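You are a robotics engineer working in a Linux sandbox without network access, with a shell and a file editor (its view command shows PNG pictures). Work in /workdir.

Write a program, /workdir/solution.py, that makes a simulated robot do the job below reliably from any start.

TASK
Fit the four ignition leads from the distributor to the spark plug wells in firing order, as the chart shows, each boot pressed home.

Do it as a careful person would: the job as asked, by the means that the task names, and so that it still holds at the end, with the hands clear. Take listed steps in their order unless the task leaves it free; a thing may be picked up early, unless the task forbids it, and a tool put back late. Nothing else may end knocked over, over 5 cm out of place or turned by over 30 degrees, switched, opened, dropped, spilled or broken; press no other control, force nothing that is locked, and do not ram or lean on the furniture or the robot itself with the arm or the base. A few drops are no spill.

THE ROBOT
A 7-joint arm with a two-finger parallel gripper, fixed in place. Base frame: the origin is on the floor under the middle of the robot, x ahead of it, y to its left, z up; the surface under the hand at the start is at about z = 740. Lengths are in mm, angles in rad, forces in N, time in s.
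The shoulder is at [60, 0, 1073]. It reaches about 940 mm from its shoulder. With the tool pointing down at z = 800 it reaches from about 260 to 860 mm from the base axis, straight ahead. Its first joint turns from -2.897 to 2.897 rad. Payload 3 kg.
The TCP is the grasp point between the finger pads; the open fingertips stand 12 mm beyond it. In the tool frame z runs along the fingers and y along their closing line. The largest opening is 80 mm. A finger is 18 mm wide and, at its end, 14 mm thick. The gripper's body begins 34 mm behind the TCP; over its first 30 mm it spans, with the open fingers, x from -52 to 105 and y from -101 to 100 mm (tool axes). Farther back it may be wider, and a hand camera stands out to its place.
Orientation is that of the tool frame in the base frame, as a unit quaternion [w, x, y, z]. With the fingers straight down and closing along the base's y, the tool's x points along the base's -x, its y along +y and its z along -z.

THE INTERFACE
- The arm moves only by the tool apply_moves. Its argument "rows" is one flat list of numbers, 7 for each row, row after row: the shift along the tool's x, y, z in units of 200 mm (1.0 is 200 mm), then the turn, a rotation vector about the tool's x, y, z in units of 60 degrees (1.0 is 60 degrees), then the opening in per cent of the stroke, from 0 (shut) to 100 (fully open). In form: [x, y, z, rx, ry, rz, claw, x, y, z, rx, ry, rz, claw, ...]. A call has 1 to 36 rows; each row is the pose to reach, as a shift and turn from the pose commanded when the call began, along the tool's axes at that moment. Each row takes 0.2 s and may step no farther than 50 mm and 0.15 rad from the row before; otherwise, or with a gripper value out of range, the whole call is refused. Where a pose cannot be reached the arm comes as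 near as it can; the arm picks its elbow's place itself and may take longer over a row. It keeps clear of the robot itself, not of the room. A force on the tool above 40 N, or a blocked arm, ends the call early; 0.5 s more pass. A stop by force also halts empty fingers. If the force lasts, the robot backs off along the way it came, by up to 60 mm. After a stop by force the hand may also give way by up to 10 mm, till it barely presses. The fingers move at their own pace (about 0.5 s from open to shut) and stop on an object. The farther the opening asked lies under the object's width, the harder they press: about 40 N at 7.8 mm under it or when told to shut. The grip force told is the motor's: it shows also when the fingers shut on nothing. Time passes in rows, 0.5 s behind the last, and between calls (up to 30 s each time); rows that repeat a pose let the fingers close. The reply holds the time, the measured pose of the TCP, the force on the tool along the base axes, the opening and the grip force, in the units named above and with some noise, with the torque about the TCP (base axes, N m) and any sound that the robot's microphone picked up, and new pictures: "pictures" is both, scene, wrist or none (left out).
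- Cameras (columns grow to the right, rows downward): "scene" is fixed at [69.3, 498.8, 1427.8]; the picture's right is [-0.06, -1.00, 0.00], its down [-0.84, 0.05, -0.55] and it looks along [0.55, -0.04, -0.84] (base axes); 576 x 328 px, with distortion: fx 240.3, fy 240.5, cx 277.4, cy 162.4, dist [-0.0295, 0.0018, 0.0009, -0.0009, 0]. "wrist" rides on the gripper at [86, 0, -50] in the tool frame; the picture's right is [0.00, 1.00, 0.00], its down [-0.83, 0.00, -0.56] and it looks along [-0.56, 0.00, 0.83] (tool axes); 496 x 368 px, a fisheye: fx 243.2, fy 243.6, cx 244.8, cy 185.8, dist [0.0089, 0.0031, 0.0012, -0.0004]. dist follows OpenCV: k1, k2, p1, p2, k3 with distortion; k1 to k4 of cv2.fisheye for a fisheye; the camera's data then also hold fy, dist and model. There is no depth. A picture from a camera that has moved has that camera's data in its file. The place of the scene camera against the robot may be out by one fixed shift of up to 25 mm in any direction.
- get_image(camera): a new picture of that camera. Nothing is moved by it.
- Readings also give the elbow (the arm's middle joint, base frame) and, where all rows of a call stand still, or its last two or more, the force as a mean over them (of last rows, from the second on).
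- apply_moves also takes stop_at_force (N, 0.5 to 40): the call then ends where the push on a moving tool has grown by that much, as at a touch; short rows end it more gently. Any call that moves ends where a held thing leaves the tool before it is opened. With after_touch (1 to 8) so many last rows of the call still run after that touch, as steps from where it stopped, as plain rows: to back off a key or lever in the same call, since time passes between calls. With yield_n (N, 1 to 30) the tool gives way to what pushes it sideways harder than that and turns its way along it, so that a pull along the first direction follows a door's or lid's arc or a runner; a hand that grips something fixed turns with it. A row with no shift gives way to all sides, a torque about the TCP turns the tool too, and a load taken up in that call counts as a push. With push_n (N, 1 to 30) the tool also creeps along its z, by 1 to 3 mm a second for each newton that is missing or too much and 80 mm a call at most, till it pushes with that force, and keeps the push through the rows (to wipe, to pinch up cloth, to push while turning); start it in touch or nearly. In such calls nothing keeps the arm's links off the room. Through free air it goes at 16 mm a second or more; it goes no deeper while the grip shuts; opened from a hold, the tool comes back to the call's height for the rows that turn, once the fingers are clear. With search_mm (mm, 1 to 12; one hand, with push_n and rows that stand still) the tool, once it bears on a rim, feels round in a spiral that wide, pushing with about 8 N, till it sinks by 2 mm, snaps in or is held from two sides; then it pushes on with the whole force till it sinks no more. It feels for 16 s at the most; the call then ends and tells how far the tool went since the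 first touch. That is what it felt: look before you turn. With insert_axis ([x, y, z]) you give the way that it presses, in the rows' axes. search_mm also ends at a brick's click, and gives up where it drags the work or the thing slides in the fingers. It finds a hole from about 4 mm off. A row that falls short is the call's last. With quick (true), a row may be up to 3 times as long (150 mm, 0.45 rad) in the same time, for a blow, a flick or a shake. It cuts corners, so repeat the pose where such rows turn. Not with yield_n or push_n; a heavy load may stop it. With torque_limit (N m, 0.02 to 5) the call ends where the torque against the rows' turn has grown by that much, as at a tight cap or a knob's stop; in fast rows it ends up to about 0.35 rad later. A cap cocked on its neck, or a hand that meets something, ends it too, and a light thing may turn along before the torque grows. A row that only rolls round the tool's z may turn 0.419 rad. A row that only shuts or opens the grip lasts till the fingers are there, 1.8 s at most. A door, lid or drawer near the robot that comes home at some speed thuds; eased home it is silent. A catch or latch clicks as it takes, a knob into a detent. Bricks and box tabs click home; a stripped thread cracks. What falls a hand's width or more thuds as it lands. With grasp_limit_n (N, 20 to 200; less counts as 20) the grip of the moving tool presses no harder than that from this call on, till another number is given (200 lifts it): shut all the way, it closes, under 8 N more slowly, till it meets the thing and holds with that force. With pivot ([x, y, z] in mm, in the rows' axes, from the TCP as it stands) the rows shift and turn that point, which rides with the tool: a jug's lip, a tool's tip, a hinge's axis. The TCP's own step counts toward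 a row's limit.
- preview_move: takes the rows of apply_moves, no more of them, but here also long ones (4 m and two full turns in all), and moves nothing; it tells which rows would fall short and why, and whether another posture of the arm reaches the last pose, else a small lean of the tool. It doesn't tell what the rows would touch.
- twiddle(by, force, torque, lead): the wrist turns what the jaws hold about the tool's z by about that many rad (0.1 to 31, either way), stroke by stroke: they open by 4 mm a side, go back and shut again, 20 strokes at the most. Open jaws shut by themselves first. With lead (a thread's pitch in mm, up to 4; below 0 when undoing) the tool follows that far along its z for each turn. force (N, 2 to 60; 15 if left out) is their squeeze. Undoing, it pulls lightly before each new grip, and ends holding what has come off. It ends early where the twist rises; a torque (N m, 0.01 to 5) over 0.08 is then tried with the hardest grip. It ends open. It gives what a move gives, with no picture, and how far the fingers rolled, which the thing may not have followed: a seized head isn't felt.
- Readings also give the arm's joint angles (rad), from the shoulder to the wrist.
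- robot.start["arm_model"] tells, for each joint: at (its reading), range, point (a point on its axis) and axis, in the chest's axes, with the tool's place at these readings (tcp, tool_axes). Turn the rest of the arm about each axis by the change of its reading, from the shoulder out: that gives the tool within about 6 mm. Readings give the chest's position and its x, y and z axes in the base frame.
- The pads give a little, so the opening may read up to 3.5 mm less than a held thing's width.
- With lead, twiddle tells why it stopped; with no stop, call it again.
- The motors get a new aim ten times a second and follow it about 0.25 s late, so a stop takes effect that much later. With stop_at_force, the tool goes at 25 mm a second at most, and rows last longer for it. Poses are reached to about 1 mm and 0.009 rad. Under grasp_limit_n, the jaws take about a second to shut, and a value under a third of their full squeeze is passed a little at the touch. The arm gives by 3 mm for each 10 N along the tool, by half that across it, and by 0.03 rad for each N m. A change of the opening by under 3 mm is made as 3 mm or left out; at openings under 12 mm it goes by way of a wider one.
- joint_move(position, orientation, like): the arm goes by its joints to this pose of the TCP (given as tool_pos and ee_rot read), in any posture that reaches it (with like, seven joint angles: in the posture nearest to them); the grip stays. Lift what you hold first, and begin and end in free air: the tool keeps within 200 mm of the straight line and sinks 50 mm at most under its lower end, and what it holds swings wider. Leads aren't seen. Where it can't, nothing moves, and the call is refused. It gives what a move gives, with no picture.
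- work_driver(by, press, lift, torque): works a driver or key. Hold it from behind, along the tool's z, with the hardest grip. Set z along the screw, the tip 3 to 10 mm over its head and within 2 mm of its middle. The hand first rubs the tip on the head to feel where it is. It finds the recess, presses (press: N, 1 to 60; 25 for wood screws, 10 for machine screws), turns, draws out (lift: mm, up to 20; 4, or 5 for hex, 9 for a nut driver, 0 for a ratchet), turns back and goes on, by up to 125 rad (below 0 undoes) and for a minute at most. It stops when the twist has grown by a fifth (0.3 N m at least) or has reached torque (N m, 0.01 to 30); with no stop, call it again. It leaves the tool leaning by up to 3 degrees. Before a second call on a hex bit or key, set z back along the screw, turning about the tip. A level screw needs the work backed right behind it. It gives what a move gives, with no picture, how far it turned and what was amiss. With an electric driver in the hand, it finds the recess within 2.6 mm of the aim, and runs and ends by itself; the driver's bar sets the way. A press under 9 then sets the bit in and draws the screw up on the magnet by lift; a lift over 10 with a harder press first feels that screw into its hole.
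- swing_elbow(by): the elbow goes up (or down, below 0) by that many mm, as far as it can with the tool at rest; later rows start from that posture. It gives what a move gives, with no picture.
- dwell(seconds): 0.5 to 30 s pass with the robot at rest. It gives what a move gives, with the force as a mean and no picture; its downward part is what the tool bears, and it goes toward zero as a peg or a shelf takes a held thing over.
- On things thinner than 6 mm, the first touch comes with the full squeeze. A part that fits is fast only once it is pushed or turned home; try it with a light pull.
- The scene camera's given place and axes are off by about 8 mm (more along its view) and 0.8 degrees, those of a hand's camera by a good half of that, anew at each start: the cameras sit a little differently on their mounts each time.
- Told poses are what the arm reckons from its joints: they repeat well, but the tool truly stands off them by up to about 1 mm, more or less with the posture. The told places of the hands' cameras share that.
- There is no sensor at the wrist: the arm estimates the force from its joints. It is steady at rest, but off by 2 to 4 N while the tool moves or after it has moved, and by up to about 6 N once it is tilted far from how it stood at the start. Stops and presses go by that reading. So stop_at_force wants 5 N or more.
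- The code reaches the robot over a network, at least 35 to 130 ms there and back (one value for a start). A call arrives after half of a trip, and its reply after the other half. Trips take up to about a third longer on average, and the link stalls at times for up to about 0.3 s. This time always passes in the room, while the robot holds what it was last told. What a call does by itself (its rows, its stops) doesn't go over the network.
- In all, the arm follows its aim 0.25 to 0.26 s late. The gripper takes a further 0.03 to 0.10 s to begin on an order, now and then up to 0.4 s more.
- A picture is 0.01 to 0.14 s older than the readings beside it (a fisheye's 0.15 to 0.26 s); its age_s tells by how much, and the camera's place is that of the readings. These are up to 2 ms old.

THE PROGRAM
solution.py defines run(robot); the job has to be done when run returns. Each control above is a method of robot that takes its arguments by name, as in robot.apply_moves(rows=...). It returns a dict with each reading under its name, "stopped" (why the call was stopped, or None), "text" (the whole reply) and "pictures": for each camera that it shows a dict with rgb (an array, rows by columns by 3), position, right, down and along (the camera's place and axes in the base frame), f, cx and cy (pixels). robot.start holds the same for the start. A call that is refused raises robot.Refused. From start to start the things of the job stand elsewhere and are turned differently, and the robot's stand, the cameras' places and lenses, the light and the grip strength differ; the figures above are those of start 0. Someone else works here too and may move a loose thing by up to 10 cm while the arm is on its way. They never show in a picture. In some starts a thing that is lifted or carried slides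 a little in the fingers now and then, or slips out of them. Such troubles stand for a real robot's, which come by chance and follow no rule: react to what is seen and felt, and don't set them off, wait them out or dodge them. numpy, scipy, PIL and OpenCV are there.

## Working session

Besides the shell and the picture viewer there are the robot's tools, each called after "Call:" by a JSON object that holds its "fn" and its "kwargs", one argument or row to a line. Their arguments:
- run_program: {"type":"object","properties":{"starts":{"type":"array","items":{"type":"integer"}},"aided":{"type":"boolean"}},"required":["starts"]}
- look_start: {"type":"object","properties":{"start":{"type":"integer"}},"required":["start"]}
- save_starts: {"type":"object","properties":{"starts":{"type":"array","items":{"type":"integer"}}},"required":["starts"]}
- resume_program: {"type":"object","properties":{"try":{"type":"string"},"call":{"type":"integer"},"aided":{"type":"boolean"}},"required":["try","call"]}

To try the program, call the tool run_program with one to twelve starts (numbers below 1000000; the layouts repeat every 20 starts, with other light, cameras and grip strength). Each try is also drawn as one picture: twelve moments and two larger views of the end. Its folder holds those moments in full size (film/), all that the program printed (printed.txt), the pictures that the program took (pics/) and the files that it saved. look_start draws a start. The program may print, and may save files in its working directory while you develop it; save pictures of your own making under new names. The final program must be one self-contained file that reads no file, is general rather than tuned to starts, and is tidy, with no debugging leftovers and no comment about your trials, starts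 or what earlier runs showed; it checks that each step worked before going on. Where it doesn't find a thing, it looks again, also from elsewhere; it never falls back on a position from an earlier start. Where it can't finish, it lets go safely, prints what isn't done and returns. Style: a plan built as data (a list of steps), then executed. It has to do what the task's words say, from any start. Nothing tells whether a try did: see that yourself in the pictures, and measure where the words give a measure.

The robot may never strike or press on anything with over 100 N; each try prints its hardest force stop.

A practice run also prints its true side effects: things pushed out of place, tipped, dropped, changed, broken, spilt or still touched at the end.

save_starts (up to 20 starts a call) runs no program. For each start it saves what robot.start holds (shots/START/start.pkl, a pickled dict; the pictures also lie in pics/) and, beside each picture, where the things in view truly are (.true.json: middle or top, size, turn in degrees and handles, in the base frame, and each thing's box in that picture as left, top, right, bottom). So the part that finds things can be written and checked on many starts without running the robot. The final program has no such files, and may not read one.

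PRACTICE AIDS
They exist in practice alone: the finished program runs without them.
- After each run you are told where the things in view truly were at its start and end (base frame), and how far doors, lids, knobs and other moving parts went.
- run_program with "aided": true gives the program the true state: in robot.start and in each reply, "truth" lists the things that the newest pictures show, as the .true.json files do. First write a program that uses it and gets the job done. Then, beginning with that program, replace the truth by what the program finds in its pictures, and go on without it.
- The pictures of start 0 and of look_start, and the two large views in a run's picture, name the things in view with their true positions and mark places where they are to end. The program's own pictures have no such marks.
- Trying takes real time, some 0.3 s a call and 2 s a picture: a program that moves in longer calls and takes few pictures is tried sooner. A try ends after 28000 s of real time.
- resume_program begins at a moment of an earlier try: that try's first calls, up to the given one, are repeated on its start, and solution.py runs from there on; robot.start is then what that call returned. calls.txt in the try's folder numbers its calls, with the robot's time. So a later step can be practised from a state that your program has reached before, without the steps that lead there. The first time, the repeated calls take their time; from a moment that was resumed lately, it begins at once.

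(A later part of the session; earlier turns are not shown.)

```bash
cd /workdir && cat src/e_room.py src/h2_scout.py dev/x1.py dev/hooks.py dev/s.py
```

```text
# ---------------------------------------------------------------- room for the hand

CAMERA_PLACE = np.array([86.0, 0.0, -50.0])
CAMERA_SIGHT = unit([-0.56, 0.0, 0.83])


def balls(radius, *ticks):
    centres = lattice(*ticks)
    return np.column_stack([centres, np.full(len(centres), float(radius))])


def hand_balls(opening):
    """Balls (x, y, z, radius in the tool frame) that fill the fingers, and those that fill the rest."""
    sides = np.array([-1, 1])
    gap = opening / 2
    fingers = [balls(4, (-5.5, 5.5), np.outer(sides, [gap + 4, gap + 10]).ravel(), (-3, 8.5)),
               balls(8, (-3, 3), sides * (gap + 12), [-14]),
               balls(10, [0], sides * (gap + 17), [-27])]
    body = [balls(12, (-10, 10), span(-92, 92, 23), [-45]),
            balls(27, [0], span(-78, 78, 26), (-62, -90)),
            balls(10, (-30, -44), (-10, 10), (-58, -82)),
            balls(25, [98], [0], [-67]),
            balls(16, [68], [0], [-84]), balls(16, [44], [0], [-96]),
            balls(48, [0], [0], (-135, -170)), balls(72, [0], [0], (-215, -260))]
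    return np.concatenate(fingers), np.concatenate(body)


def post_distance(points, top, radius):
    """The distance to an upright cylinder that ends at this top."""
    side, above = norm(points[..., :2] - top[:2]) - radius, points[..., 2] - top[2]
    return np.hypot(np.maximum(side, 0), np.maximum(above, 0)) + np.minimum(np.maximum(side, above), 0)


class Room:
    """What the hand must not strike: table, engine and chart, and what it should not brush: the leads."""

    def __init__(self):
        self.engine = self.sockets = self.chart = self.chart_half_width = self.off_table = None
        self.seats = {}  # (a lead's number in the firing order, kind) -> the boot as it sits when home
        self.fitted = {}  # number -> the lead, once one of its boots is in its seat
        self.loose = []
        self.missed = []  # the poses of the grasps that failed since the last good one

    def place(self, engine, chart=None):
        """Note where the engine stands; until the chart is found, all the room behind the engine counts as taken."""
        self.engine = engine
        self.chart = chart or Frame(engine.world([0, 165, -COVER_HEIGHT]), engine.azimuth)
        self.chart_half_width = 212.0 if chart else 330.0

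    @property
    def leads(self):
        return [*self.fitted.values(), *self.loose]

    def is_home(self, number, kind):
        return number in self.fitted and self.fitted[number].boots.get(kind) is self.seats[number, kind]

    def is_entered(self, number, kind):
        boot, mouth = self.fitted[number].boots.get(kind), self.seats[number, kind].shoulder
        return boot is not None and norm((boot.tip - mouth)[:2]) < 3 and boot.tip[2] < mouth[2] - 1.5

    def burial(self, lead):
        """How much a loose lead lies under others; below 0 for one that lies on the engine."""
        under = sum(lead.lies_under(other) for other in self.loose if other is not lead)
        return 60 * under - max(lead.line[:, 2].max() - self.table - 15, 0)

    @property
    def table(self):
        return self.engine.origin[2] - COVER_HEIGHT

    def map_table(self, sight):
        """Note the places round the engine where the green table top does not show."""
        ticks = span(-720, 720, 16), span(-400, 400, 16)
        places = self.engine.world(lattice(*ticks, [-COVER_HEIGHT]))
        top = (sight.vote("green", places, 0.05) > 0.4) | (self.engine_distance(places) < 40)
        top = ndimage.binary_closing(top.reshape(len(ticks[0]), -1), iterations=3)
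        self.off_table = places[~ndimage.binary_fill_holes(top).ravel()]

    def table_margin(self, points):
        return cKDTree(self.off_table[:, :2]).query(points[..., :2])[0]

    def engine_distance(self, points):
        local = self.engine.local(points)
        return np.min([box_distance(local, (-159, -46, -80), (159, 46, 0)),
                       box_distance(local, (-164, -54, -80), (164, 51, -22)),
                       box_distance(local, (-186, -73, -80), (186, 172, -58)),
                       box_distance(local, (-52, 98, -80), (0, 138, -12)),
                       post_distance(local, np.array([0, 118, 10]), 42),
                       post_distance(np.abs(local - [0, 118, -80]), np.array([20, 20, 107]), 11)], 0)

    def chart_distance(self, points):
        u, v, z = np.moveaxis(self.chart.local(points), -1, 0)
        face = z * np.sin(CHART_LEAN) - v * np.cos(CHART_LEAN)
        return np.max([face, np.abs(u) - self.chart_half_width, z - 270, v - 210], 0) - 6

    def solid_distance(self, points):
        return np.min([points[..., 2] - self.table, self.engine_distance(points), self.chart_distance(points)], 0)

    def boot_distance(self, but=None):
        """Tells the distance to the boots and to the roots of their cables, which yield only a few mm."""
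        boots = [boot for lead in self.leads for boot in lead.boots.values() if boot is not but]
        roots = [np.column_stack([boot.at(span(-60, -40, 5)), np.full(5, -4)]) for boot in boots]
        return ball_distance([boot.balls() for boot in boots] + roots)

    def cable_distance(self, but=None):
        return ball_distance([lead.cable_balls() for lead in self.leads if lead is not but])

    def any_distance(self):
        parts = self.solid_distance, self.boot_distance(), self.cable_distance()
        return lambda points: np.min([distance(points) for distance in parts], 0)


def ball_distance(groups):
    """A function that gives the distance from points to the nearest of these balls, up to about 120 mm."""
    spheres = np.concatenate(groups + [np.zeros((1, 4))])
    tree, radii = cKDTree(spheres[:, :3]), np.append(spheres[:, 3], 0)

    def distance(points):
        gaps, nearest = tree.query(points, distance_upper_bound=120)
        return np.minimum(gaps, 120) - radii[nearest]

    return distance


def carried(places, axes, points):
    """Tool-frame points at each of many poses."""
    return places[:, None] + points[:, :3] @ axes.transpose(0, 2, 1)


def clearance(distance, places, axes, parts):
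    """The least gap between these balls and what the distance function describes, at each pose."""
    return (distance(carried(places, axes, parts)) - parts[:, 3]).min(1)



# ---------------------------------------------------------------- looking

# Each sight is a target and the place to see it from, in the engine frame.
TABLE_SIGHTS = (((-380, 30, -60), (-380, -90, 220)), ((-330, 30, -60), (-170, -40, 230)), ((0, -20, 0), (0, -130, 330)),
                ((330, 30, -60), (170, -40, 230)), ((380, 30, -60), (380, -90, 220)))
ENGINE_SIGHTS = (((20, 40, 70), (190, -110, 250)), ((0, 50, 70), (0, -130, 330)),
                 ((-20, 40, 70), (-190, -110, 250)), ((0, 70, 70), (0, 70, 380)))
MEASURING_SIGHTS = ((-70, -10, 220), (-90, 20, 230), (0, -40, 190), (60, 0, 210), (90, 20, 230), (130, -25, 200))  # heading, tilt, range
HOME_WITHIN = 4.0


class Scout:
    """Takes the wrist camera round and keeps what is known of the room up to date."""

    def __init__(self, hand):
        self.hand, self.arm, self.room, self.planner = hand, hand.arm, hand.room, hand.planner
        self.engine_views = []
        self.pops = 0  # how many had been heard when the seated boots were last looked at

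    def look(self, target, eye, axes=None):
        """A view of a target from near this eye point, in a list; none if there is no such place."""
        for pose, joints in self.planner.viewpoints(target, eye + 25 * self.hand.variation(3), axes):
            self.hand.reach(pose, joints)
            if self.arm.opening < 80:
                self.arm.set_jaws(80)
            return [self.arm.photo()]
        return []

    def look_round(self, sights):
        sights = self.room.engine.world(sights)
        backward = norm(sights[-1, 1] - self.arm.pose[0]) < norm(sights[0, 1] - self.arm.pose[0])
        return [view for sight in sights[::-1 if backward else 1] for view in self.look(*sight)]

    def look_closely(self, target, spread=1.1):
        toward = azimuth_of(self.arm.kinematics.shoulder - target)
        return [view for side in (-spread, spread) for view in self.look(target, target + 130 * level(toward + side) + 150 * UP)]

    def engine_guesses(self):
        """Places where the engine may stand: in both cameras' pictures, then as the hand's camera goes round."""
        arm, kinematics = self.arm, self.arm.kinematics
        yield from sorted((spot_engine(arm.photo(camera)) for camera in ("wrist", "scene")), key=lambda found: -found[1])
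        for bearing in span(-90, 90, 45) * DEG + 0.2 * self.hand.variation(1):
            place = at_height(kinematics.shoulder + 420 * level(bearing), TABLE_Z + HIGH + 30)
            arm.travel(self.planner.through(arm.pose, (place, lean(bearing, -0.2))))
            yield spot_engine(arm.photo())

    def find_engine(self):
        for guess, score in self.engine_guesses():
            if score > 0.3:
                self.room.place(guess)
                for view in self.look_round([((0, 40, 0), (0, -20, 350))]):
                    engine, score = spot_engine(view)
                    note("engine", score)  # DEV
                    if score > 0.65:
                        return self.room.place(engine)
        raise Trouble("the engine is not in sight")

    def measure_engine(self):
        room, views = self.room, []
        target = room.engine.world([0, 40, 10])
        for heading, tilt, distance in MEASURING_SIGHTS:
            axes = lean(room.engine.azimuth + heading * DEG, tilt * DEG)
            views += self.look(target, target - distance * axes @ CAMERA_SIGHT, axes)
        views += self.look_round([((0, 140, 0), (0, -30, 300))])
        self.arm.mount, engine, room.sockets = calibrate(views, room.engine)
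        room.place(engine, spot_chart(views, engine))
        self.engine_views = views

    def read_wiring(self):
        room, chart = self.room, self.room.chart
        views = self.engine_views
        views += self.look(chart.world([0, 30, 60]), chart.world([0, -230, 270]), lean(chart.azimuth, 15 * DEG))
        wells, towers = room.sockets[:4], room.sockets[4:]
        first = collared_tower(views, towers)
        for number, cylinder in enumerate(read_chart(views, chart)):
            room.seats[number, PLUG] = Boot(PLUG, wells[cylinder - 1], -UP)
            room.seats[number, PIN] = Boot(PIN, towers[(first + number) % 4], -UP)

    def sight_of_free_boots(self, views, seated):
        return Sight([view.without([boot.corners() for boot in seated]) for view in views], self.room.engine)

    def places_on_engine(self):
        places = self.room.engine.world(lattice(span(-300, 300, 6), span(-180, 240, 6), span(-62, 82, 6)))
        return places[self.room.engine_distance(places) > 4]

    def survey_table(self):
        """Find the loose leads: on the table or, if one is missing there, on the engine. Gives the views."""
        room = self.room
        seated = [seat for key, seat in room.seats.items() if room.is_home(*key)]
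        views = self.look_round(TABLE_SIGHTS)
        room.map_table(Sight(views, room.engine))
        places = room.engine.world(lattice(span(-680, 680, 5), span(-330, 330, 5), [-60]))
        places = places[room.engine_distance(places) > 0]
        room.loose = self.sight_of_free_boots(views, seated).leads_among(places)
        if len(room.leads) < 4:
            views += self.look_round(ENGINE_SIGHTS)
            room.loose = self.sight_of_free_boots(views, seated).leads_among(np.concatenate([places, self.places_on_engine()]))
        note("  loose", ["".join(kind.name[0] for kind in lead.boots) + str(lead.side) for lead in room.loose]); note_state(self, "loose")  # DEV
        if not room.loose:
            raise Trouble("no loose lead is in sight")
        return views

    def study(self, lead, target, views):
        """Look closely at a place on a loose lead, and bring the lead's shape up to date."""
        sight = Sight(views + self.look_closely(target), self.room.engine)
        for kind, boot in lead.boots.items():
            boot, score = sight.search(kind, boot.row[None])[0]
            if score < 0.4:
                raise Trouble("the lead is no longer where it was")
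            lead.boots[kind] = sight.laid_flat(sight.refine(boot))
            if kind is PLUG: note_truth("study", lead.boots[kind])  # DEV
        lead.line = sight.trace(*lead.boots.values())

    def watch_leads(self):
        """Look over the engine: see how deep each boot sits in its seat, and find those that are in none."""
        room = self.room
        views = self.look_round(ENGINE_SIGHTS)
        for number, lead in room.fitted.items():
            views += [view for kind, boot in lead.boots.items() if not room.is_home(number, kind)
                      for view in self.look_closely(boot.tail)]
        sight = Sight(views, room.engine)
        entered = {number: [boot for kind in (PLUG, PIN) for boot in self.in_seat(sight, number, kind)] for number in room.fitted}
        self.pops = self.arm.heard["pop"]
        for number, boots in entered.items():
            lead = room.fitted[number]
            if len(boots) == 1:
                boots = boots + self.free_end(views, sum(entered.values(), []), lead, boots[0])
            if boots:
                lead.boots, lead.line = {boot.kind: boot for boot in boots}, sight.trace(*boots)
            else:
                room.loose.append(room.fitted.pop(number))
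        note_state(self, "watch")  # DEV

    def in_seat(self, sight, number, kind):
        """A boot that was put into its seat, in a list, as it shows now; none if it isn't there.

        One that has snapped is home until a pop is heard. Else it must not stand out, and must have been pressed hard.
        """
        room, lead, seat = self.room, self.room.fitted[number], self.room.seats[number, kind]
        if room.is_home(number, kind) and self.arm.heard["pop"] == self.pops and sight.presence(seat) > 0.5:
            return [seat]
        if room.is_entered(number, kind):
            firm = room.is_home(number, kind) or lead.grasps[kind] > 2
            for rise in (sight.standout(seat, room.boot_distance(but=lead.boots[kind])), 0):
                if sight.presence(seat.raised(rise)) > 1:
                    return [seat if firm and rise < HOME_WITHIN else seat.raised(max(rise, HOME_WITHIN))]
        return []

    def free_end(self, views, seated, lead, anchor):
        """The boot at the other end of the cable from this seated one, in a list; none if it doesn't show clearly."""
        room, kind = self.room, other_kind(anchor.kind)
        known = ball_distance([boot.balls() for other in room.loose for boot in other.boots.values()])
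        places = self.places_on_engine()
        places = places[known(places) > 0]
        watched = lead.boots.get(kind, anchor).tail
        for reach in (130, CABLE_LENGTH, CABLE_LENGTH):
            sight, whole = self.sight_of_free_boots(views, seated), Sight(views, room.engine)
            found = [Lead({anchor.kind: anchor, kind: boot}, whole.trace(anchor, boot))
                     for boot in sight.boots_among(places[norm(places - anchor.tail) < reach], [kind])]
            best = max(found, key=whole.support, default=None)
            boot = best.boots[kind] if best and whole.support(best) > LEAST_SUPPORT else None
            note("  free", [round(whole.support(one), 2) for one in found], *([room.engine.local(boot.tip).round(), sight.is_clear(boot)] if boot else []))  # DEV
            if boot and (sight.is_clear(boot) or whole.support(best) > 0.45) and norm(boot.tail - watched) < 60:
                note_truth("free", boot)  # DEV
                return [boot]
            watched = boot.tail if boot else whole.trace(anchor)[-1]
            views += self.look_closely(watched, self.hand.random.uniform(0.5, 2))
        return []
VAR={}
def swing_log(job,tag,n=8):
    arm=job.arm; o=[]
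    for i in range(n):
        r=arm.robot.get_image(camera='scene'); T=[t for t in r.get('truth') or [] if 'distributor' in t['name']]
        if T:
            t=min(T,key=lambda t:norm(arm.pose[0]-t['centre'])); h=job.hand.held; d=(t['centre']-arm.pose[0])@arm.pose[1]-h.shoulder
            o.append(f"{r.get('t',0):.1f}:{-d@hand_side(h.axis):.0f},{-np.sign(h.axis[0])*d[1]:.0f},{d@h.axis:.0f}")
        time.sleep(0.08)
    note('SWING',tag,*o)
def dev_carry(job,move):
    note("  landing",job.room.engine.local(move.landing))
    high=[p for p in move.path if p[0][2]>move.path[0][0][2]-1]
    swing_log(job,'begun',6); job.hand.carry(high); swing_log(job,'high',10); time.sleep(4); swing_log(job,'later',6)
    move.path=move.path[len(high)-1:]
def dev_bias(planner,held,sweep):
    if len(planner.room.fitted) in (2,3): return 100*((np.abs(sweep)>np.pi)!=VAR['front'])
    return 0
_run=run
def run(robot):
    global ATTEMPTS
    ATTEMPTS=2
    import os
    note(os.getcwd())
    VAR['front']=round(robot.start['tool_pos'][0],1) in FRONT; note('VAR',VAR)
    _run(robot)
FRONT=[-36.0, 393.1, 382.1, 422.1]
import pickle, time
LOG=[]; TAG=['']
def fmt(x):
    if isinstance(x,np.ndarray): return np.array2string(x,precision=2 if np.abs(x).max(initial=0)<10 else 1,suppress_small=True,max_line_width=250)
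    if isinstance(x,(float,np.floating)): return f'{x:.2f}'
    return str(x)
OFFLINE=__name__=='lib'
def note(*a):
    s=' '.join(fmt(x) for x in a)
    if OFFLINE: print(s)
    else: open('notes.txt','a').write(s+'\n')
def note_move(arm,path):
    r=arm.reading
    note('   mv',r['t'],path[-1][0],'err',arm.pose[0]-path[-1][0],'F',arm.force.round(1),'w',arm.width,'q',np.array(r['joint angles']),(r['stopped'] or '')[:90],'HEARD '+str(r.get('heard')) if 'heard' in r['text'] else '')
def note_picture(arm,camera,picture,reply):
    d=dict(picture); d['rgb']=cv2.imencode('.png',np.asarray(d['rgb']))[1]
    note('   pic',len(LOG),camera,TAG[0])
    LOG.append(reply.get('truth'))
    pickle.dump(dict(picture=d,camera=camera,pose=arm.pose,width=arm.width,mount=arm.mount.copy(),truth=reply.get('truth'),tag=TAG[0],t=arm.reading['t']),open('pics.pkl','ab'))
def read_log(folder):
    f=open(folder+'/pics.pkl','rb'); out=[]
    while True:
        try: d=pickle.load(f)
        except EOFError: return out
        d['picture']['rgb']=cv2.imdecode(d['picture']['rgb'],1)
        v=View(d['picture'],d['pose'],hand_outline(d['pose'],d['width'])).remount(np.append(d['mount'],0)[:7]) if d['camera']=='wrist' else View(d['picture'])
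        v.tag=d['tag']; v.t=d['t']; v.truth=d.get('truth'); out.append(v)

def note_truth(tag,boot):
    T=[t for x in LOG[-1:] if x for t in x if ('spark' if boot.kind is PLUG else 'distributor') in t['name']]
    c=boot.at(-3 if boot.kind is PLUG else -9.5)
    if T:
        t=min(T,key=lambda t:norm(c-t['centre'])); note('  truth',tag,'est-true',c-t['centre'],'tilt',np.arccos(-boot.axis[2])/DEG,t.get('tilt'),'yaw',t.get('yaw'))
def note_state(job,tag):
    pickle.dump(dict(tag=tag,n=len(LOG),engine=(job.room.engine.origin,job.room.engine.azimuth),chart=(job.room.chart.origin,job.room.chart.azimuth),mount=job.arm.mount,
        leads=[({k.name:(b.shoulder,b.axis) for k,b in l.boots.items()},l.line) for l in job.room.leads]),open('state.pkl','ab'))
def describe(job,p):
    x=job.arm.kinematics.polar(p[0][None],p[1][None])[0]
    return f"{job.room.engine.local(p[0]).round().astype(int).tolist()} h{wrap(x[0]+x[3]-job.room.engine.azimuth)/DEG:.0f} t{(x[4:6]/DEG).round().astype(int).tolist()}"
def note_plan(job,move):
    note("  move cost",move.cost,"alpha",round(np.arctan2(move.held.axis[0],move.held.axis[2])/DEG),move.held.shoulder,describe(job,move.path[1]),'->',describe(job,move.path[-1]),'q',move.joints)
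def note_hang(arm):
    T=[t for x in LOG[-1:] if x for t in x if 'distributor' in t['name']]
    if T:
        t=min(T,key=lambda t:norm(arm.pose[0]-t['centre'])); y=unit(arm.pose[1][:,1]*[1,1,0])
        note('  hang ahead/left/up',(t['centre']-arm.pose[0])@np.array([np.cross(y,UP),y,UP]).T,'tilt',t.get('tilt'))
def dev_bias(planner,held,sweep): return 0
def dev_carry(job,move): note("  landing",job.room.engine.local(move.landing))
"""s.py RUN starts: one line per step attempt"""
import sys,re
for s in sys.argv[2:]:
    d=f'/workdir/runs/{sys.argv[1]}_start{s}/'; out=[]; tries=0
    for l in open(d+'notes.txt'):
        w=l.replace('[',' ').replace(']',' ').split()
        if not w: continue
        if w[0]=='try': tries+=1; continue
        if tries and w[0] not in('mv','pic'): out.append(f'd{tries}'); tries=0
        if w[0]=='STEP':
            name={'first':'1','second':'2','third':'3','fourth':'4'}.get(w[3],w[1]+' ')+(w[5][0].upper() if w[1]=='seat' else '')
            if w[1] in('find','measure','read') and w[-2]=='0': continue
            out.append(('\n' if w[-2]=='0' and name[1]=='P' else '| ')+name+('' if w[-2]=='0' else '.'+w[-2])+'@'+w[-1].split('.')[0])
        elif w[0]=='move': out.append(f'c{float(w[2]):.0f}a{w[4]}')
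        elif w[0]=='press': out.append(f'p{float(w[3]):.0f}')
        elif w[0]=='ready' and float(w[1])<0.6: out.append('ready'+w[1])
        elif w[0]=='TROUBLE': out.append('!'+' '.join(w[1:])[:60].replace('the ',''))
        elif w[0]=='refused' or w[0]=='preview': out.append(w[0][:4])
        elif w[0]=='free' : out.append('f')
        elif w[0]=='truth' and sum(float(x)**2 for x in w[3:6])>9: out.append(f'{w[1]}err{sum(float(x)**2 for x in w[3:6])**.5:.0f}')
        elif w[0]=='mv':
            m=re.search(r'limit at (\d+)',l)
            if m: out.append('F'+m.group(1))
            if 'HEARD' in l and w[-1]!='snap': out.append(w[-1].upper())
    print('==',s,open(d+'printed.txt').read().strip().split('\n')[-1][:80],' '.join(out))
```

```bash
cd /workdir && python dev/s.py 018 12 4 11 3 1 9 5 7; grep SWING runs/018_start{12,4,9}/notes.txt | cut -c1-260; head -3 runs/018_start12/notes.txt
```

```text
== 12 Not done: seat the third lead's distributor boot; seat the fourth lead's plug bo 
1P@35 c54a90 c19a90 c13a-70 c2a-70 d1 p-1 | 1D@182 f c3a50 d4 p-0 prev 
2P@264 c4a40 c8a40 d1 p1 | 2D@355 f freeerr4 c64a40 d1 p-1 
3P@432 c22a-70 ready0.59 c12a-70 d7 p-0 | 3D@553 f c138a50 !something is in fingers' way | 3D.1@607 f c180a50 !something is in fingers' way
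== 4 Not done: seat the first lead's distributor boot; seat the second lead's plug bo 
1P@34 c9a45 c3a45 d1 p-1 | 1D@129 f f f c2a40 POP c37a40 prev prev prev !boot is not home yet | 1D.1@242 c9a40 c2a40 d1 p1 !boot is not home yet
== 11 Not done: seat the third lead's plug boot; seat the third lead's distributor boo 
1P@33 c4a40 c1a40 helderr3 d8 p6 p-2 | 1D@160 f c5a50 d2 p-2 
2P@231 !arm has no way to do it | 2P.1@262 c47a-140 c35a-140 c4a40 c10a40 prev c2a40 d4 p5 p-3 | 2D@469 f c78a-60 d6 p-0 
3P@573 F57 !arm was stopped: force on tool passed its limit  | 3P.1@575 F60 !arm was stopped: force on tool passed its limit 
== 3 Not done: seat the third lead's distributor boot; seat the fourth lead's plug bo 
1P@33 c4a45 c0a45 d4 p0 prev prev | 1D@138 f c17a-75 d2 p-1 
2P@230 c15a-70 c5a-70 d4 p-1 | 2D@326 f c32a50 d1 p-0 prev 
3P@413 c39a90 c15a90 c21a-70 c9a-70 d4 p-1 | 3D@585 f f c128a-75 !fingers did not close on distributor boot alone | 3D.1@657 f f c76a30 d4 p-0 prev prev F51 !arm was stopped: stopped in row 4: force on tool
== 1 Not done: seat the third lead's plug boot; seat the third lead's distributor boo 
1P@31 c4a45 c0a45 d2 p-1 prev prev | 1D@120 f freeerr4 c16a-75 d2 p-0 
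2P@212 c20a-70 c2a-70 d1 p1 | 2D@296 f c30a30 d7 p8 p3 p-0 prev prev prev 
3P@417 F50 !arm was stopped: force on tool passed its limit  | 3P.1@420 F48 !arm was stopped: force on tool passed its limit 
== 9 Not done: seat the third lead's distributor boot; seat the fourth lead's plug bo 
1P@33 c4a45 c0a45 d6 p-0 | 1D@142 f c14a50 d5 p-1 
2P@241 c5a40 c11a40 d4 p-0 | 2D@349 f c25a50 d1 p-1 
3P@442 c28a-80 c18a-80 d1 p-1 | 3D@543 f c5a40 POP c13a40 !boot is not home yet | 3D.1@619 c4a40 c5a40 d4 p-0 !boot is not home yet
== 5 Not done: seat the third lead's plug boot; seat the third lead's distributor boo 
1P@30 c4a45 c0a45 d7 p0 | 1D@134 f c17a-75 d2 p-1 
2P@223 c14a-70 c2a-70 helderr3 d6 p-0 | 2D@317 f c32a50 d2 p-1 
3P@405 refu refu refu refu !arm found no way | 3P.1@408 refu refu refu refu !arm found no way
== 7 Not done: seat the fourth lead's plug boot; seat the fourth lead's distributor b 
1P@29 c39a90 c10a90 refu studyerr3 c4a45 c0a45 helderr3 d6 p7 p4 p1 | 1D@218 f c9a-50 d4 p-0 
2P@315 c5a40 c11a40 d2 p-0 | 2D@410 f c7a40 d2 p0 
3P@491 c17a-70 c9a-70 d5 p4 p-0 | 3D@600 f c56a50 d1 p0 
4P@671 c39a90 c7a90 c4a40 c24a40 d1 p9 p8 p8 p7 p7 !boot is not home yet | 4P.1@873 f c32a-60 p7 p7 p6 p5 p5 !boot is not home yet
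runs/018_start12/notes.txt:SWING begun 0.0:223,35,-27 0.0:221,38,-26 0.0:221,40,-26 0.0:221,43,-25 0.0:220,43,-25 0.0:220,45,-25
runs/018_start12/notes.txt:SWING high 0.0:12,43,46 0.0:11,46,47 0.0:11,48,48 0.0:12,49,49 0.0:11,51,50 0.0:11,51,51 0.0:11,52,51 0.0:11,52,51 0.0:11,52,51 0.0:11,52,51
runs/018_start12/notes.txt:SWING later 0.0:11,52,51 0.0:11,52,51 0.0:11,52,51 0.0:11,52,51 0.0:11,52,51 0.0:11,52,51
runs/018_start12/notes.txt:SWING begun 0.0:138,37,52 0.0:140,56,40 0.0:156,51,38 0.0:158,32,46 0.0:155,32,47 0.0:155,35,45
runs/018_start12/notes.txt:SWING high 0.0:4,64,57 0.0:7,61,57 0.0:10,59,56 0.0:10,57,55 0.0:12,56,55 0.0:13,55,54 0.0:14,54,54 0.0:14,54,54 0.0:15,53,54 0.0:15,53,54
runs/018_start12/notes.txt:SWING later 0.0:15,53,54 0.0:15,53,54 0.0:15,53,54 0.0:15,53,54 0.0:15,53,54 0.0:15,53,54
runs/018_start12/notes.txt:SWING begun 0.0:219,26,-24 0.0:218,31,-23 0.0:218,34,-23 0.0:219,36,-24 0.0:220,38,-24 0.0:220,40,-24
runs/018_start12/notes.txt:SWING high 0.0:27,59,55 0.0:24,57,54 0.0:21,55,54 0.0:19,55,53 0.0:17,55,52 0.0:16,54,52 0.0:15,54,52 0.0:14,53,52 0.0:14,53,51 0.0:14,53,51
runs/018_start12/notes.txt:SWING later 0.0:14,53,51 0.0:14,53,51 0.0:14,53,51 0.0:14,53,51 0.0:14,53,51 0.0:14,53,51
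runs/018_start4/notes.txt:SWING begun 0.0:150,16,19 0.0:150,15,20 0.0:150,15,20 0.0:150,15,20 0.0:150,15,20 0.0:150,15,20
runs/018_start4/notes.txt:SWING high 0.0:15,-11,15 0.0:16,-11,15 0.0:16,-11,15 0.0:16,-11,15 0.0:16,-11,15 0.0:16,-11,15 0.0:16,-11,15 0.0:16,-11,15 0.0:16,-11,15 0.0:16,-11,15
runs/018_start4/notes.txt:SWING later 0.0:16,-11,15 0.0:16,-11,15 0.0:16,-11,15 0.0:16,-11,15 0.0:16,-11,15 0.0:16,-11,15
runs/018_start4/notes.txt:SWING begun 0.0:129,-5,20 0.0:129,-5,20 0.0:129,-5,20 0.0:129,-5,20 0.0:129,-5,20 0.0:129,-5,20
runs/018_start4/notes.txt:SWING high 0.0:18,-19,25 0.0:17,-16,26 0.0:17,-13,26 0.0:17,-12,26 0.0:17,-10,26 0.0:16,-10,27 0.0:16,-8,27 0.0:16,-8,27 0.0:16,-8,27 0.0:16,-8,27
runs/018_start4/notes.txt:SWING later 0.0:16,-8,27 0.0:16,-8,27 0.0:16,-8,27 0.0:16,-8,27 0.0:16,-8,27 0.0:16,-8,27
runs/018_start9/notes.txt:SWING begun 0.0:158,53,43 0.0:161,50,43 0.0:164,48,42 0.0:165,47,41 0.0:166,46,41 0.0:168,44,41
runs/018_start9/notes.txt:SWING high 0.0:31,40,53 0.0:33,43,55 0.0:33,45,56 0.0:35,47,57 0.0:36,47,58 0.0:36,48,59 0.0:36,48,59 0.0:36,48,59 0.0:36,48,59 0.0:36,48,59
runs/018_start9/notes.txt:SWING later 0.0:36,48,59 0.0:36,48,59 0.0:36,48,59 0.0:36,48,59 0.0:36,48,59 0.0:36,48,59
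runs/018_start9/notes.txt:SWING begun 0.0:147,45,41 0.0:147,45,41 0.0:147,45,41 0.0:147,45,41 0.0:147,45,41 0.0:147,45,41
runs/018_start9/notes.txt:SWING high 0.0:27,45,50 0.0:25,47,51 0.0:24,49,52 0.0:24,49,52 0.0:23,50,52 0.0:23,50,52 0.0:23,50,52 0.0:23,50,52 0.0:23,50,52 0.0:23,50,52
runs/018_start9/notes.txt:SWING later 0.0:23,50,52 0.0:23,50,52 0.0:23,50,52 0.0:23,50,52 0.0:23,50,52 0.0:23,50,52
runs/018_start9/notes.txt:SWING begun 0.0:197,2,-55 0.0:198,4,-56 0.0:198,7,-58 0.0:198,8,-58 0.0:199,9,-59 0.0:199,10,-59
runs/018_start9/notes.txt:SWING high 0.0:12,-14,16 0.0:12,-16,17 0.0:12,-16,17 0.0:11,-17,17 0.0:11,-17,17 0.0:11,-17,17 0.0:11,-17,17 0.0:11,-17,17 0.0:11,-17,17 0.0:11,-17,17
runs/018_start9/notes.txt:SWING later 0.0:11,-17,17 0.0:11,-17,17 0.0:11,-17,17 0.0:11,-17,17 0.0:11,-17,17 0.0:11,-17,17
runs/018_start9/notes.txt:SWING begun 0.0:124,3,20 0.0:125,1,20 0.0:126,-0,20 0.0:126,-1,20 0.0:126,-1,20 0.0:126,-1,20
runs/018_start9/notes.txt:SWING high 0.0:12,-29,22 0.0:12,-26,21 0.0:12,-25,21 0.0:12,-23,20 0.0:12,-22,20 0.0:12,-22,20 0.0:12,-22,20 0.0:12,-22,20 0.0:12,-22,20 0.0:12,-22,20
runs/018_start9/notes.txt:SWING later 0.0:12,-22,20 0.0:12,-22,20 0.0:12,-22,20 0.0:12,-22,20 0.0:12,-22,20 0.0:12,-22,20
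/workdir/runs/018_start12
VAR {'front': True}
STEP find the engine 0 0.00
```

```bash
cd /workdir && cat src/d_leads.py | head -120; cat dev/v1.py; grep -n "pic\|free\|options\|STEP" runs/018_start4/notes.txt | sed -n 20,60p
```

```text
# ---------------------------------------------------------------- finding the leads

BOOT_BACK = 34.0  # from a boot's shoulder back to where the cable leaves it
CABLE_RADIUS = 3.5
CABLE_LENGTH = 344.0
TRACE_STEP = 8.0
LEAST_SUPPORT = 0.12


@dataclass(frozen=True)
class Kind:
    name: str
    radius: float
    tip_radius: float
    tip_length: float
    tip_colour: str


PLUG = Kind("plug boot", 9.5, 6.0, 28.0, "rubber")
PIN = Kind("distributor boot", 8.0, 3.25, 15.0, "brass")
CABLE = Kind("cable", CABLE_RADIUS, CABLE_RADIUS, 8.0, "cable")  # a piece of cable is taken like a thin boot


def other_kind(kind):
    return PIN if kind is PLUG else PLUG


@dataclass(eq=False)
class Boot:
    """A boot by the middle of its shoulder and the direction of its tip."""
    kind: Kind
    shoulder: np.ndarray
    axis: np.ndarray

    def at(self, along):
        return self.shoulder + np.multiply.outer(along, self.axis)

    @property
    def tip(self):
        return self.at(self.kind.tip_length)

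    @property
    def tail(self):
        return self.at(-BOOT_BACK)

    @property
    def row(self):
        return np.concatenate([self.at(-12), self.axis])

    def balls(self):
        body, tip = span(-27, -3, 6), span(4, self.kind.tip_length - 4, 6)
        radii = np.repeat([self.kind.radius, self.kind.tip_radius], [len(body), len(tip)])
        return np.column_stack([self.at(np.concatenate([body, tip])), radii])

    def corners(self):
        """Points round the body, for masking it."""
        ring = level(span(0, 330, 30) * DEG)[:, :2] @ across(self.axis)
        rings = (0, self.kind.radius), (8 - BOOT_BACK, self.kind.radius), (2 - BOOT_BACK, CABLE_RADIUS)
        return np.concatenate([self.at(along) + radius * ring for along, radius in rings])

    def raised(self, height):
        return Boot(self.kind, self.shoulder + height * UP, self.axis)

    def into(self, pose):
        return Boot(self.kind, (self.shoulder - pose[0]) @ pose[1], self.axis @ pose[1])

    def out_of(self, pose):
        return Boot(self.kind, pose[0] + pose[1] @ self.shoulder, pose[1] @ self.axis)


@dataclass(eq=False)
class Lead:
    """A lead's boots by their kind, as far as they were seen, and its cable's centre line from the first of them."""
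    boots: dict
    line: np.ndarray
    grasps: Counter = field(default_factory=Counter)  # how often each boot was taken on the engine

    @property
    def side(self):
        """1 if the cable runs off to the left of the plug boot, seen from its tip and from above, else -1."""
        plug = self.boots.get(PLUG) or self.boots[PIN]
        return 1 if np.cross(plug.axis, plug.shoulder - self.line[len(self.line) // 2:].mean(0))[2] > 0 else -1

    def cable_pieces(self):
        return [Boot(CABLE, self.line[index + 2], unit(self.line[index + 2] - self.line[index - 2]))
                for index in range(5, len(self.line) - 5, 6)]

    def lies_under(self, other):
        """Whether the other lead crosses over this one."""
        mine, others = (np.concatenate([lead.cable_balls()] + [boot.balls() for boot in lead.boots.values()]) for lead in (self, other))
        apart = others[:, None] - mine
        crossing = norm(apart[..., :2]) < 6
        return crossing.any() and apart[crossing, 2].mean() > 0

    def cable_balls(self):
        points = np.concatenate([self.line, (self.line[1:] + self.line[:-1]) / 2])
        return np.column_stack([points, np.full(len(points), CABLE_RADIUS)])


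def boot_of(kind, row):
    return Boot(kind, row[:3] + 12 * unit(row[3:]), unit(row[3:]))


def arch(first, second):
    """The likely line of the cable between two boots that stand upright."""
    angles, chord = span(0, 180, 4)[:, None] * DEG, second.tail - first.tail
    height = np.sqrt(max(CABLE_LENGTH ** 2 - 1.2 * norm(chord) ** 2, 0)) / 2.15
    return first.tail + chord * (1 - np.cos(angles)) / 2 + height * np.sin(angles) * UP


def box_distance(points, low, high):
    excess = np.maximum(np.array(low) - points, points - np.array(high))
    return norm(np.maximum(excess, 0)) + np.minimum(excess.max(-1), 0)


def solid_gap(local):
    """The distance from points in the engine frame to the valve cover or the table."""
    return np.minimum(box_distance(local, (-158, -45, -80), (158, 45, 0)), local[..., 2] + COVER_HEIGHT)

import sys; sys.path.insert(0,'/workdir')
from lib import *
import tools
ims=[]
for a in sys.argv[1:]:
    if '_' in a: V=read_log('runs/'+a.replace('_','_start')); name=a
    else:
        im=np.asarray(V[int(a)].picture['rgb']).copy()
        im=(255*(im/255.)**0.75).astype(np.uint8)
        im=cv2.resize(im,(496,368),interpolation=cv2.INTER_CUBIC); cv2.putText(im,f'{name}:{a}',(3,14),0,0.5,(255,255,0)); ims.append(im)
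tools.save('v.png',tools.tile(ims,3))
47:   pic 15 wrist seat the first lead's plug boot
60:   pic 16 wrist seat the first lead's plug boot
62:   pic 17 wrist seat the first lead's plug boot
68:   pic 18 wrist seat the first lead's plug boot
72:   pic 19 wrist seat the first lead's plug boot
88:   pic 20 wrist seat the first lead's plug boot
97:STEP seat the first lead's distributor boot 0 129.40
102:   pic 21 wrist seat the first lead's distributor boot
104:   pic 22 wrist seat the first lead's distributor boot
106:   pic 23 wrist seat the first lead's distributor boot
109:   pic 24 wrist seat the first lead's distributor boot
112:   pic 25 wrist seat the first lead's distributor boot
115:   pic 26 wrist seat the first lead's distributor boot
117:  free [np.float64(0.36)] [-112.   25.    4.] False
121:   pic 27 wrist seat the first lead's distributor boot
125:   pic 28 wrist seat the first lead's distributor boot
127:  free [np.float64(0.34)] [-96.  33.  15.] False
132:   pic 29 wrist seat the first lead's distributor boot
135:   pic 30 wrist seat the first lead's distributor boot
137:  free [np.float64(0.34)] [-114.   25.    3.] False
141:   pic 31 wrist seat the first lead's distributor boot
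145:   pic 32 wrist seat the first lead's distributor boot
152:   pic 33 wrist seat the first lead's distributor boot
166:   pic 34 wrist seat the first lead's distributor boot
167:   pic 35 scene seat the first lead's distributor boot
168:STEP seat the first lead's distributor boot 1 242.70
171:   pic 36 wrist seat the first lead's distributor boot
173:   pic 37 wrist seat the first lead's distributor boot
175:   pic 38 wrist seat the first lead's distributor boot
177:   pic 39 wrist seat the first lead's distributor boot
179:   pic 40 wrist seat the first lead's distributor boot
192:   pic 41 wrist seat the first lead's distributor boot
194:   pic 42 wrist seat the first lead's distributor boot
200:   pic 43 wrist seat the first lead's distributor boot
204:   pic 44 wrist seat the first lead's distributor boot
220:   pic 45 wrist seat the first lead's distributor boot
230:   pic 46 wrist seat the first lead's distributor boot
231:   pic 47 scene seat the first lead's distributor boot
```

```bash
cd /workdir && python dev/v1.py 018_4 16 18 20 25 26 27 018_12 16 20 22
```

```text
(no output)
```

View /workdir/tmp/v.png

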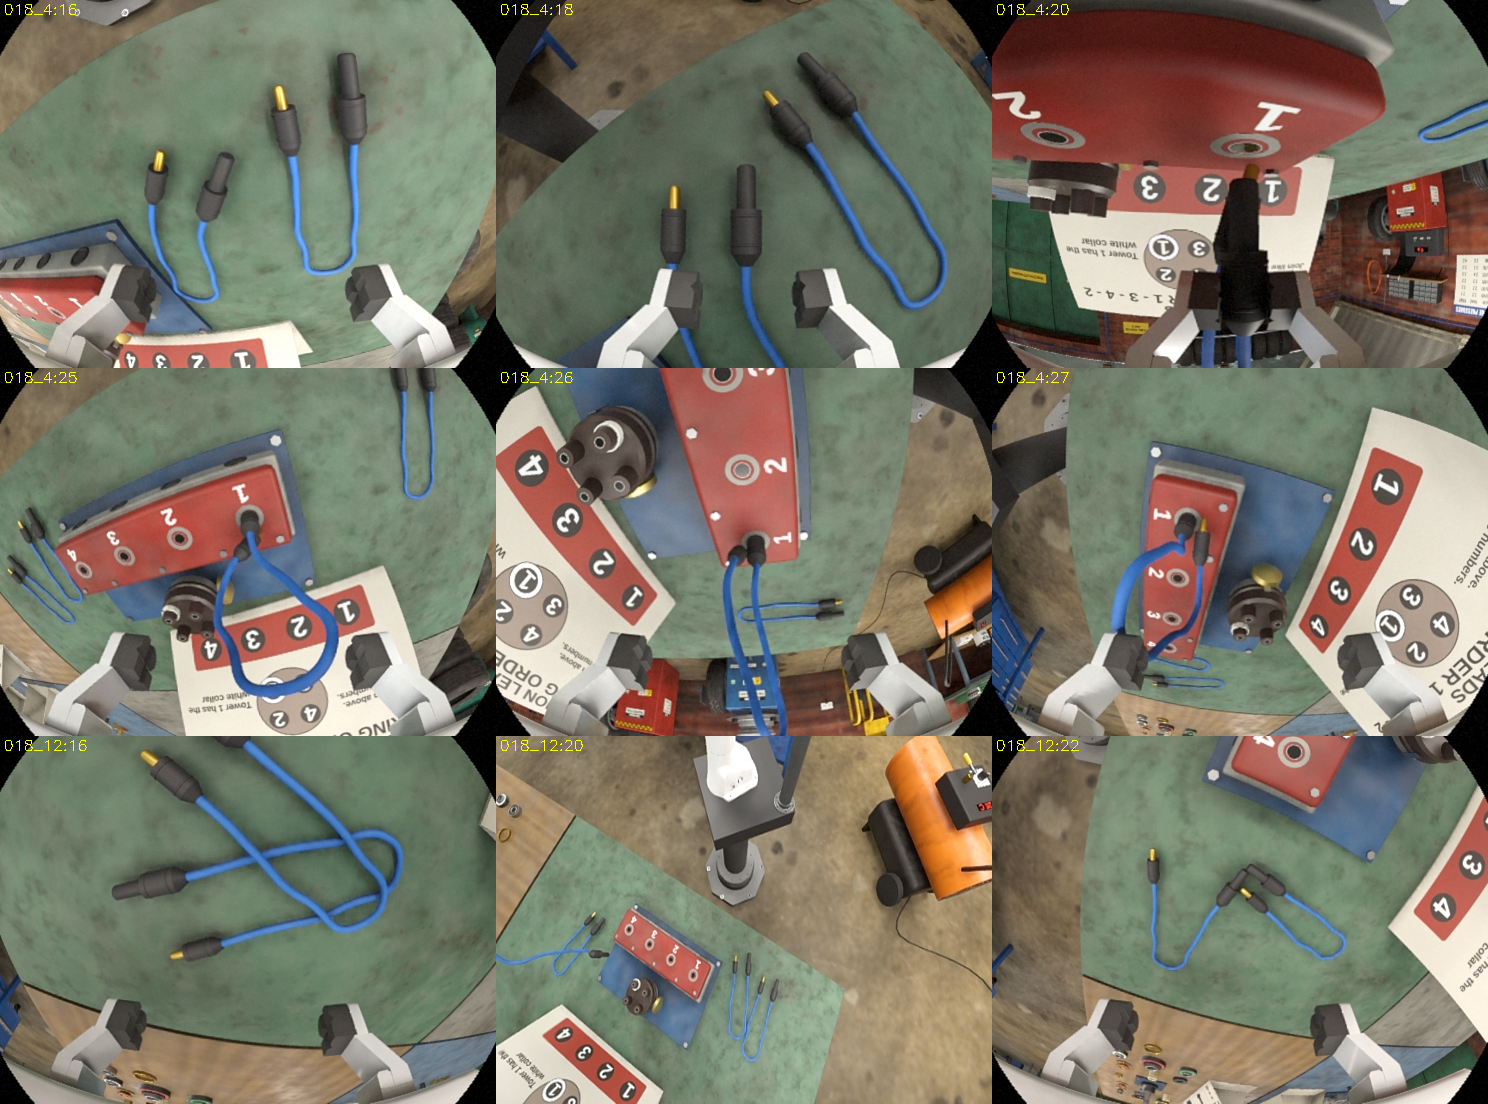

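```bash
cd /workdir && which gcc cc g++ clang tcc rustc go; python -c "import numba" ; python -c "import mujoco"; pip list 2>/dev/null | head -30; for s in 11 1 3; do echo == $s; grep -n "move cost" runs/018_start$s/notes.txt | tail -1 | cut -c1-150; awk '/press/{n=NR} {a[NR]=$0} END{for(i=n;i<n+16;i++)print a[i]}' runs/018_start$s/notes.txt | sed 's/ q \[.*\]//' | cut -c1-170; done
```

```text
== 11
347:  move cost 78.46 alpha -60 [-12.8   0.   15.8] [90, 0, 33] h-73 t[12, 62] -> [-27, 95, 45] h113 t[0, 60] q [0.48 1.04 0.13 1.16 0.68 1.75 0.92]
  press [ 0.06  1.19 -0.33] 4 [-1.8 -6.8 27. ]
   mv 569.30 [432.2 627.1 860.8] err [ 0.36  1.16 -5.3 ] F [ 2.   0.3 14.6] w 14.40  
   mv 571.10 [432.6 628.3 855.5] err [-0.2  0.2  0.1] F [ 2.8 -1.4  2.4] w 24.30  
   mv 573.00 [365.6 656.5 875. ] err [ 1.52 -3.5  -7.7 ] F [ 4.3 -2.9  1.3] w 24.70  
STEP seat the third lead's plug boot 0 573.00
   mv 575.70 [116.8 759.4 953.7] err [178.  -92.9 -88.5] F [14.5 -9.8  2.7] w 16.70 the force on the tool passed its limit at 57 N (the readings are from after the stop);
  TROUBLE the arm was stopped: the force on the tool passed its limit at 57 N (the readings are from after the stop); the commanded pose is now the measured one
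   pic 68 wrist seat the third lead's plug boot
   pic 69 scene seat the third lead's plug boot
STEP seat the third lead's plug boot 1 575.70
   mv 577.60 [ 43.  774.  904.8] err [ 249.4 -103.3  -44.4] F [10.3 -5.6  2. ] w 15.20 the force on the tool passed its limit at 60 N (the readings are from after the sto
  TROUBLE the arm was stopped: the force on the tool passed its limit at 60 N (the readings are from after the stop); the commanded pose is now the measured one
   pic 70 wrist seat the third lead's plug boot
   pic 71 scene seat the third lead's plug boot


== 1
217:  move cost 30.17 alpha 30 [ 3.2  0.  20.1] [77, -26, 35] h-8 t[-3, -26] -> [-25, 103, 45] h-135 t[0, -30] q [-0.15  0.32  0.94  2.49 -1.58  0.24 
  press [-0.13  1.94 -0.4 ] 4 [-0.7  2.7 18.6]
   mv 413.20 [405.5 598.4 857.7] err [ 0.14 -0.54 -3.72] F [ 0.1  3.8 13.2] w 14.60  
   mv 414.80 [405.6 597.9 854. ] err [-0.1  0.1  0. ] F [ 0.8 -0.1  1.1] w 24.80  
preview would fall short: row 1 (row 1: joint 7 at its end (1 is at the shoulder); short by 52.0 mm and 0.0 rad; no clear posture reaches the last pose from here; it does
preview would fall short: row 1 (row 1: joint 7 at its end (1 is at the shoulder); short by 38.0 mm and 0.0 rad; no clear posture reaches the last pose from here; it does
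preview would fall short: row 1 (row 1: joint 7 at its end (1 is at the shoulder); short by 10.0 mm and 0.0 rad; no clear posture reaches the last pose from here; it does
   mv 417.10 [378.6 578.9 921.4] err [ 1.31 -2.24 -6.06] F [ 0.8 -3.5 -0.5] w 24.80  
STEP seat the third lead's plug boot 0 417.10
   mv 420.40 [242.3 682.1 933.2] err [ 61.3 -35.9 -16. ] F [12.7 -8.4 -2.9] w 25.40 the force on the tool passed its limit at 50 N (the readings are from after the stop);
  TROUBLE the arm was stopped: the force on the tool passed its limit at 50 N (the readings are from after the stop); the commanded pose is now the measured one
   pic 49 wrist seat the third lead's plug boot
   pic 50 scene seat the third lead's plug boot
STEP seat the third lead's plug boot 1 420.40
   mv 422.40 [  66.9  733.3 1041.6] err [ 237.9  -87.2 -122.9] F [12.2 -7.6 -3.8] w 25.10 the force on the tool passed its limit at 48 N (the readings are from after the 
  TROUBLE the arm was stopped: the force on the tool passed its limit at 48 N (the readings are from after the stop); the commanded pose is now the measured one
   pic 51 wrist seat the third lead's plug boot
== 3
444:  move cost 76.09 alpha 30 [ 3.2  0.  20.1] [68, -68, -27] h-2 t[-1, -10] -> [-16, 144, 45] h143 t[0, -30] q [-0.36  0.52  1.04  2.52 -1.22  0.43 
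  press [-0.93  0.32 -0.02] 6 [-1.  -1.8 24.7]
   mv 769.30 [474.8 582.5 860. ] err [ 0.2   0.26 -4.94] F [ 1.3 -0.8 15.4] w 15.10  
   mv 771.10 [475.  582.8 855.1] err [ 0.  -0.1  0.1] F [ 1.7  0.8 -0.3] w 23.90  
preview would fall short: row 1 (row 1: the arm is stretched; short by 46.0 mm and 0.0 rad; no clear posture reaches the last pose from here; it does with the tool turned
preview would fall short: row 1 (row 1: the arm is stretched; short by 19.0 mm and 0.0 rad; no clear posture reaches the last pose from here; it does with the tool turned
   mv 773.20 [473.  542.6 918.5] err [ -5.7  30.4 -44. ] F [ 2.2  7.3 -1.8] w 29.90 stopped in row 4: the force on the tool passed its limit at 51 N (the readings are fro
  TROUBLE the arm was stopped: stopped in row 4: the force on the tool passed its limit at 51 N (the readings are from after the stop); the commanded pose is now the meas
   pic 91 wrist seat the third lead's distributor boot
   pic 92 scene seat the third lead's distributor boot






which: no gcc in (/usr/local/sbin:/usr/local/bin:/usr/sbin:/usr/bin:/sbin:/bin)
which: no cc in (/usr/local/sbin:/usr/local/bin:/usr/sbin:/usr/bin:/sbin:/bin)
which: no g++ in (/usr/local/sbin:/usr/local/bin:/usr/sbin:/usr/bin:/sbin:/bin)
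which: no clang in (/usr/local/sbin:/usr/local/bin:/usr/sbin:/usr/bin:/sbin:/bin)
which: no tcc in (/usr/local/sbin:/usr/local/bin:/usr/sbin:/usr/bin:/sbin:/bin)
which: no rustc in (/usr/local/sbin:/usr/local/bin:/usr/sbin:/usr/bin:/sbin:/bin)
which: no go in (/usr/local/sbin:/usr/local/bin:/usr/sbin:/usr/bin:/sbin:/bin)
Traceback (most recent call last):
  File "<string>", line 1, in <module>
    import numba
ModuleNotFoundError: No module named 'numba'
```

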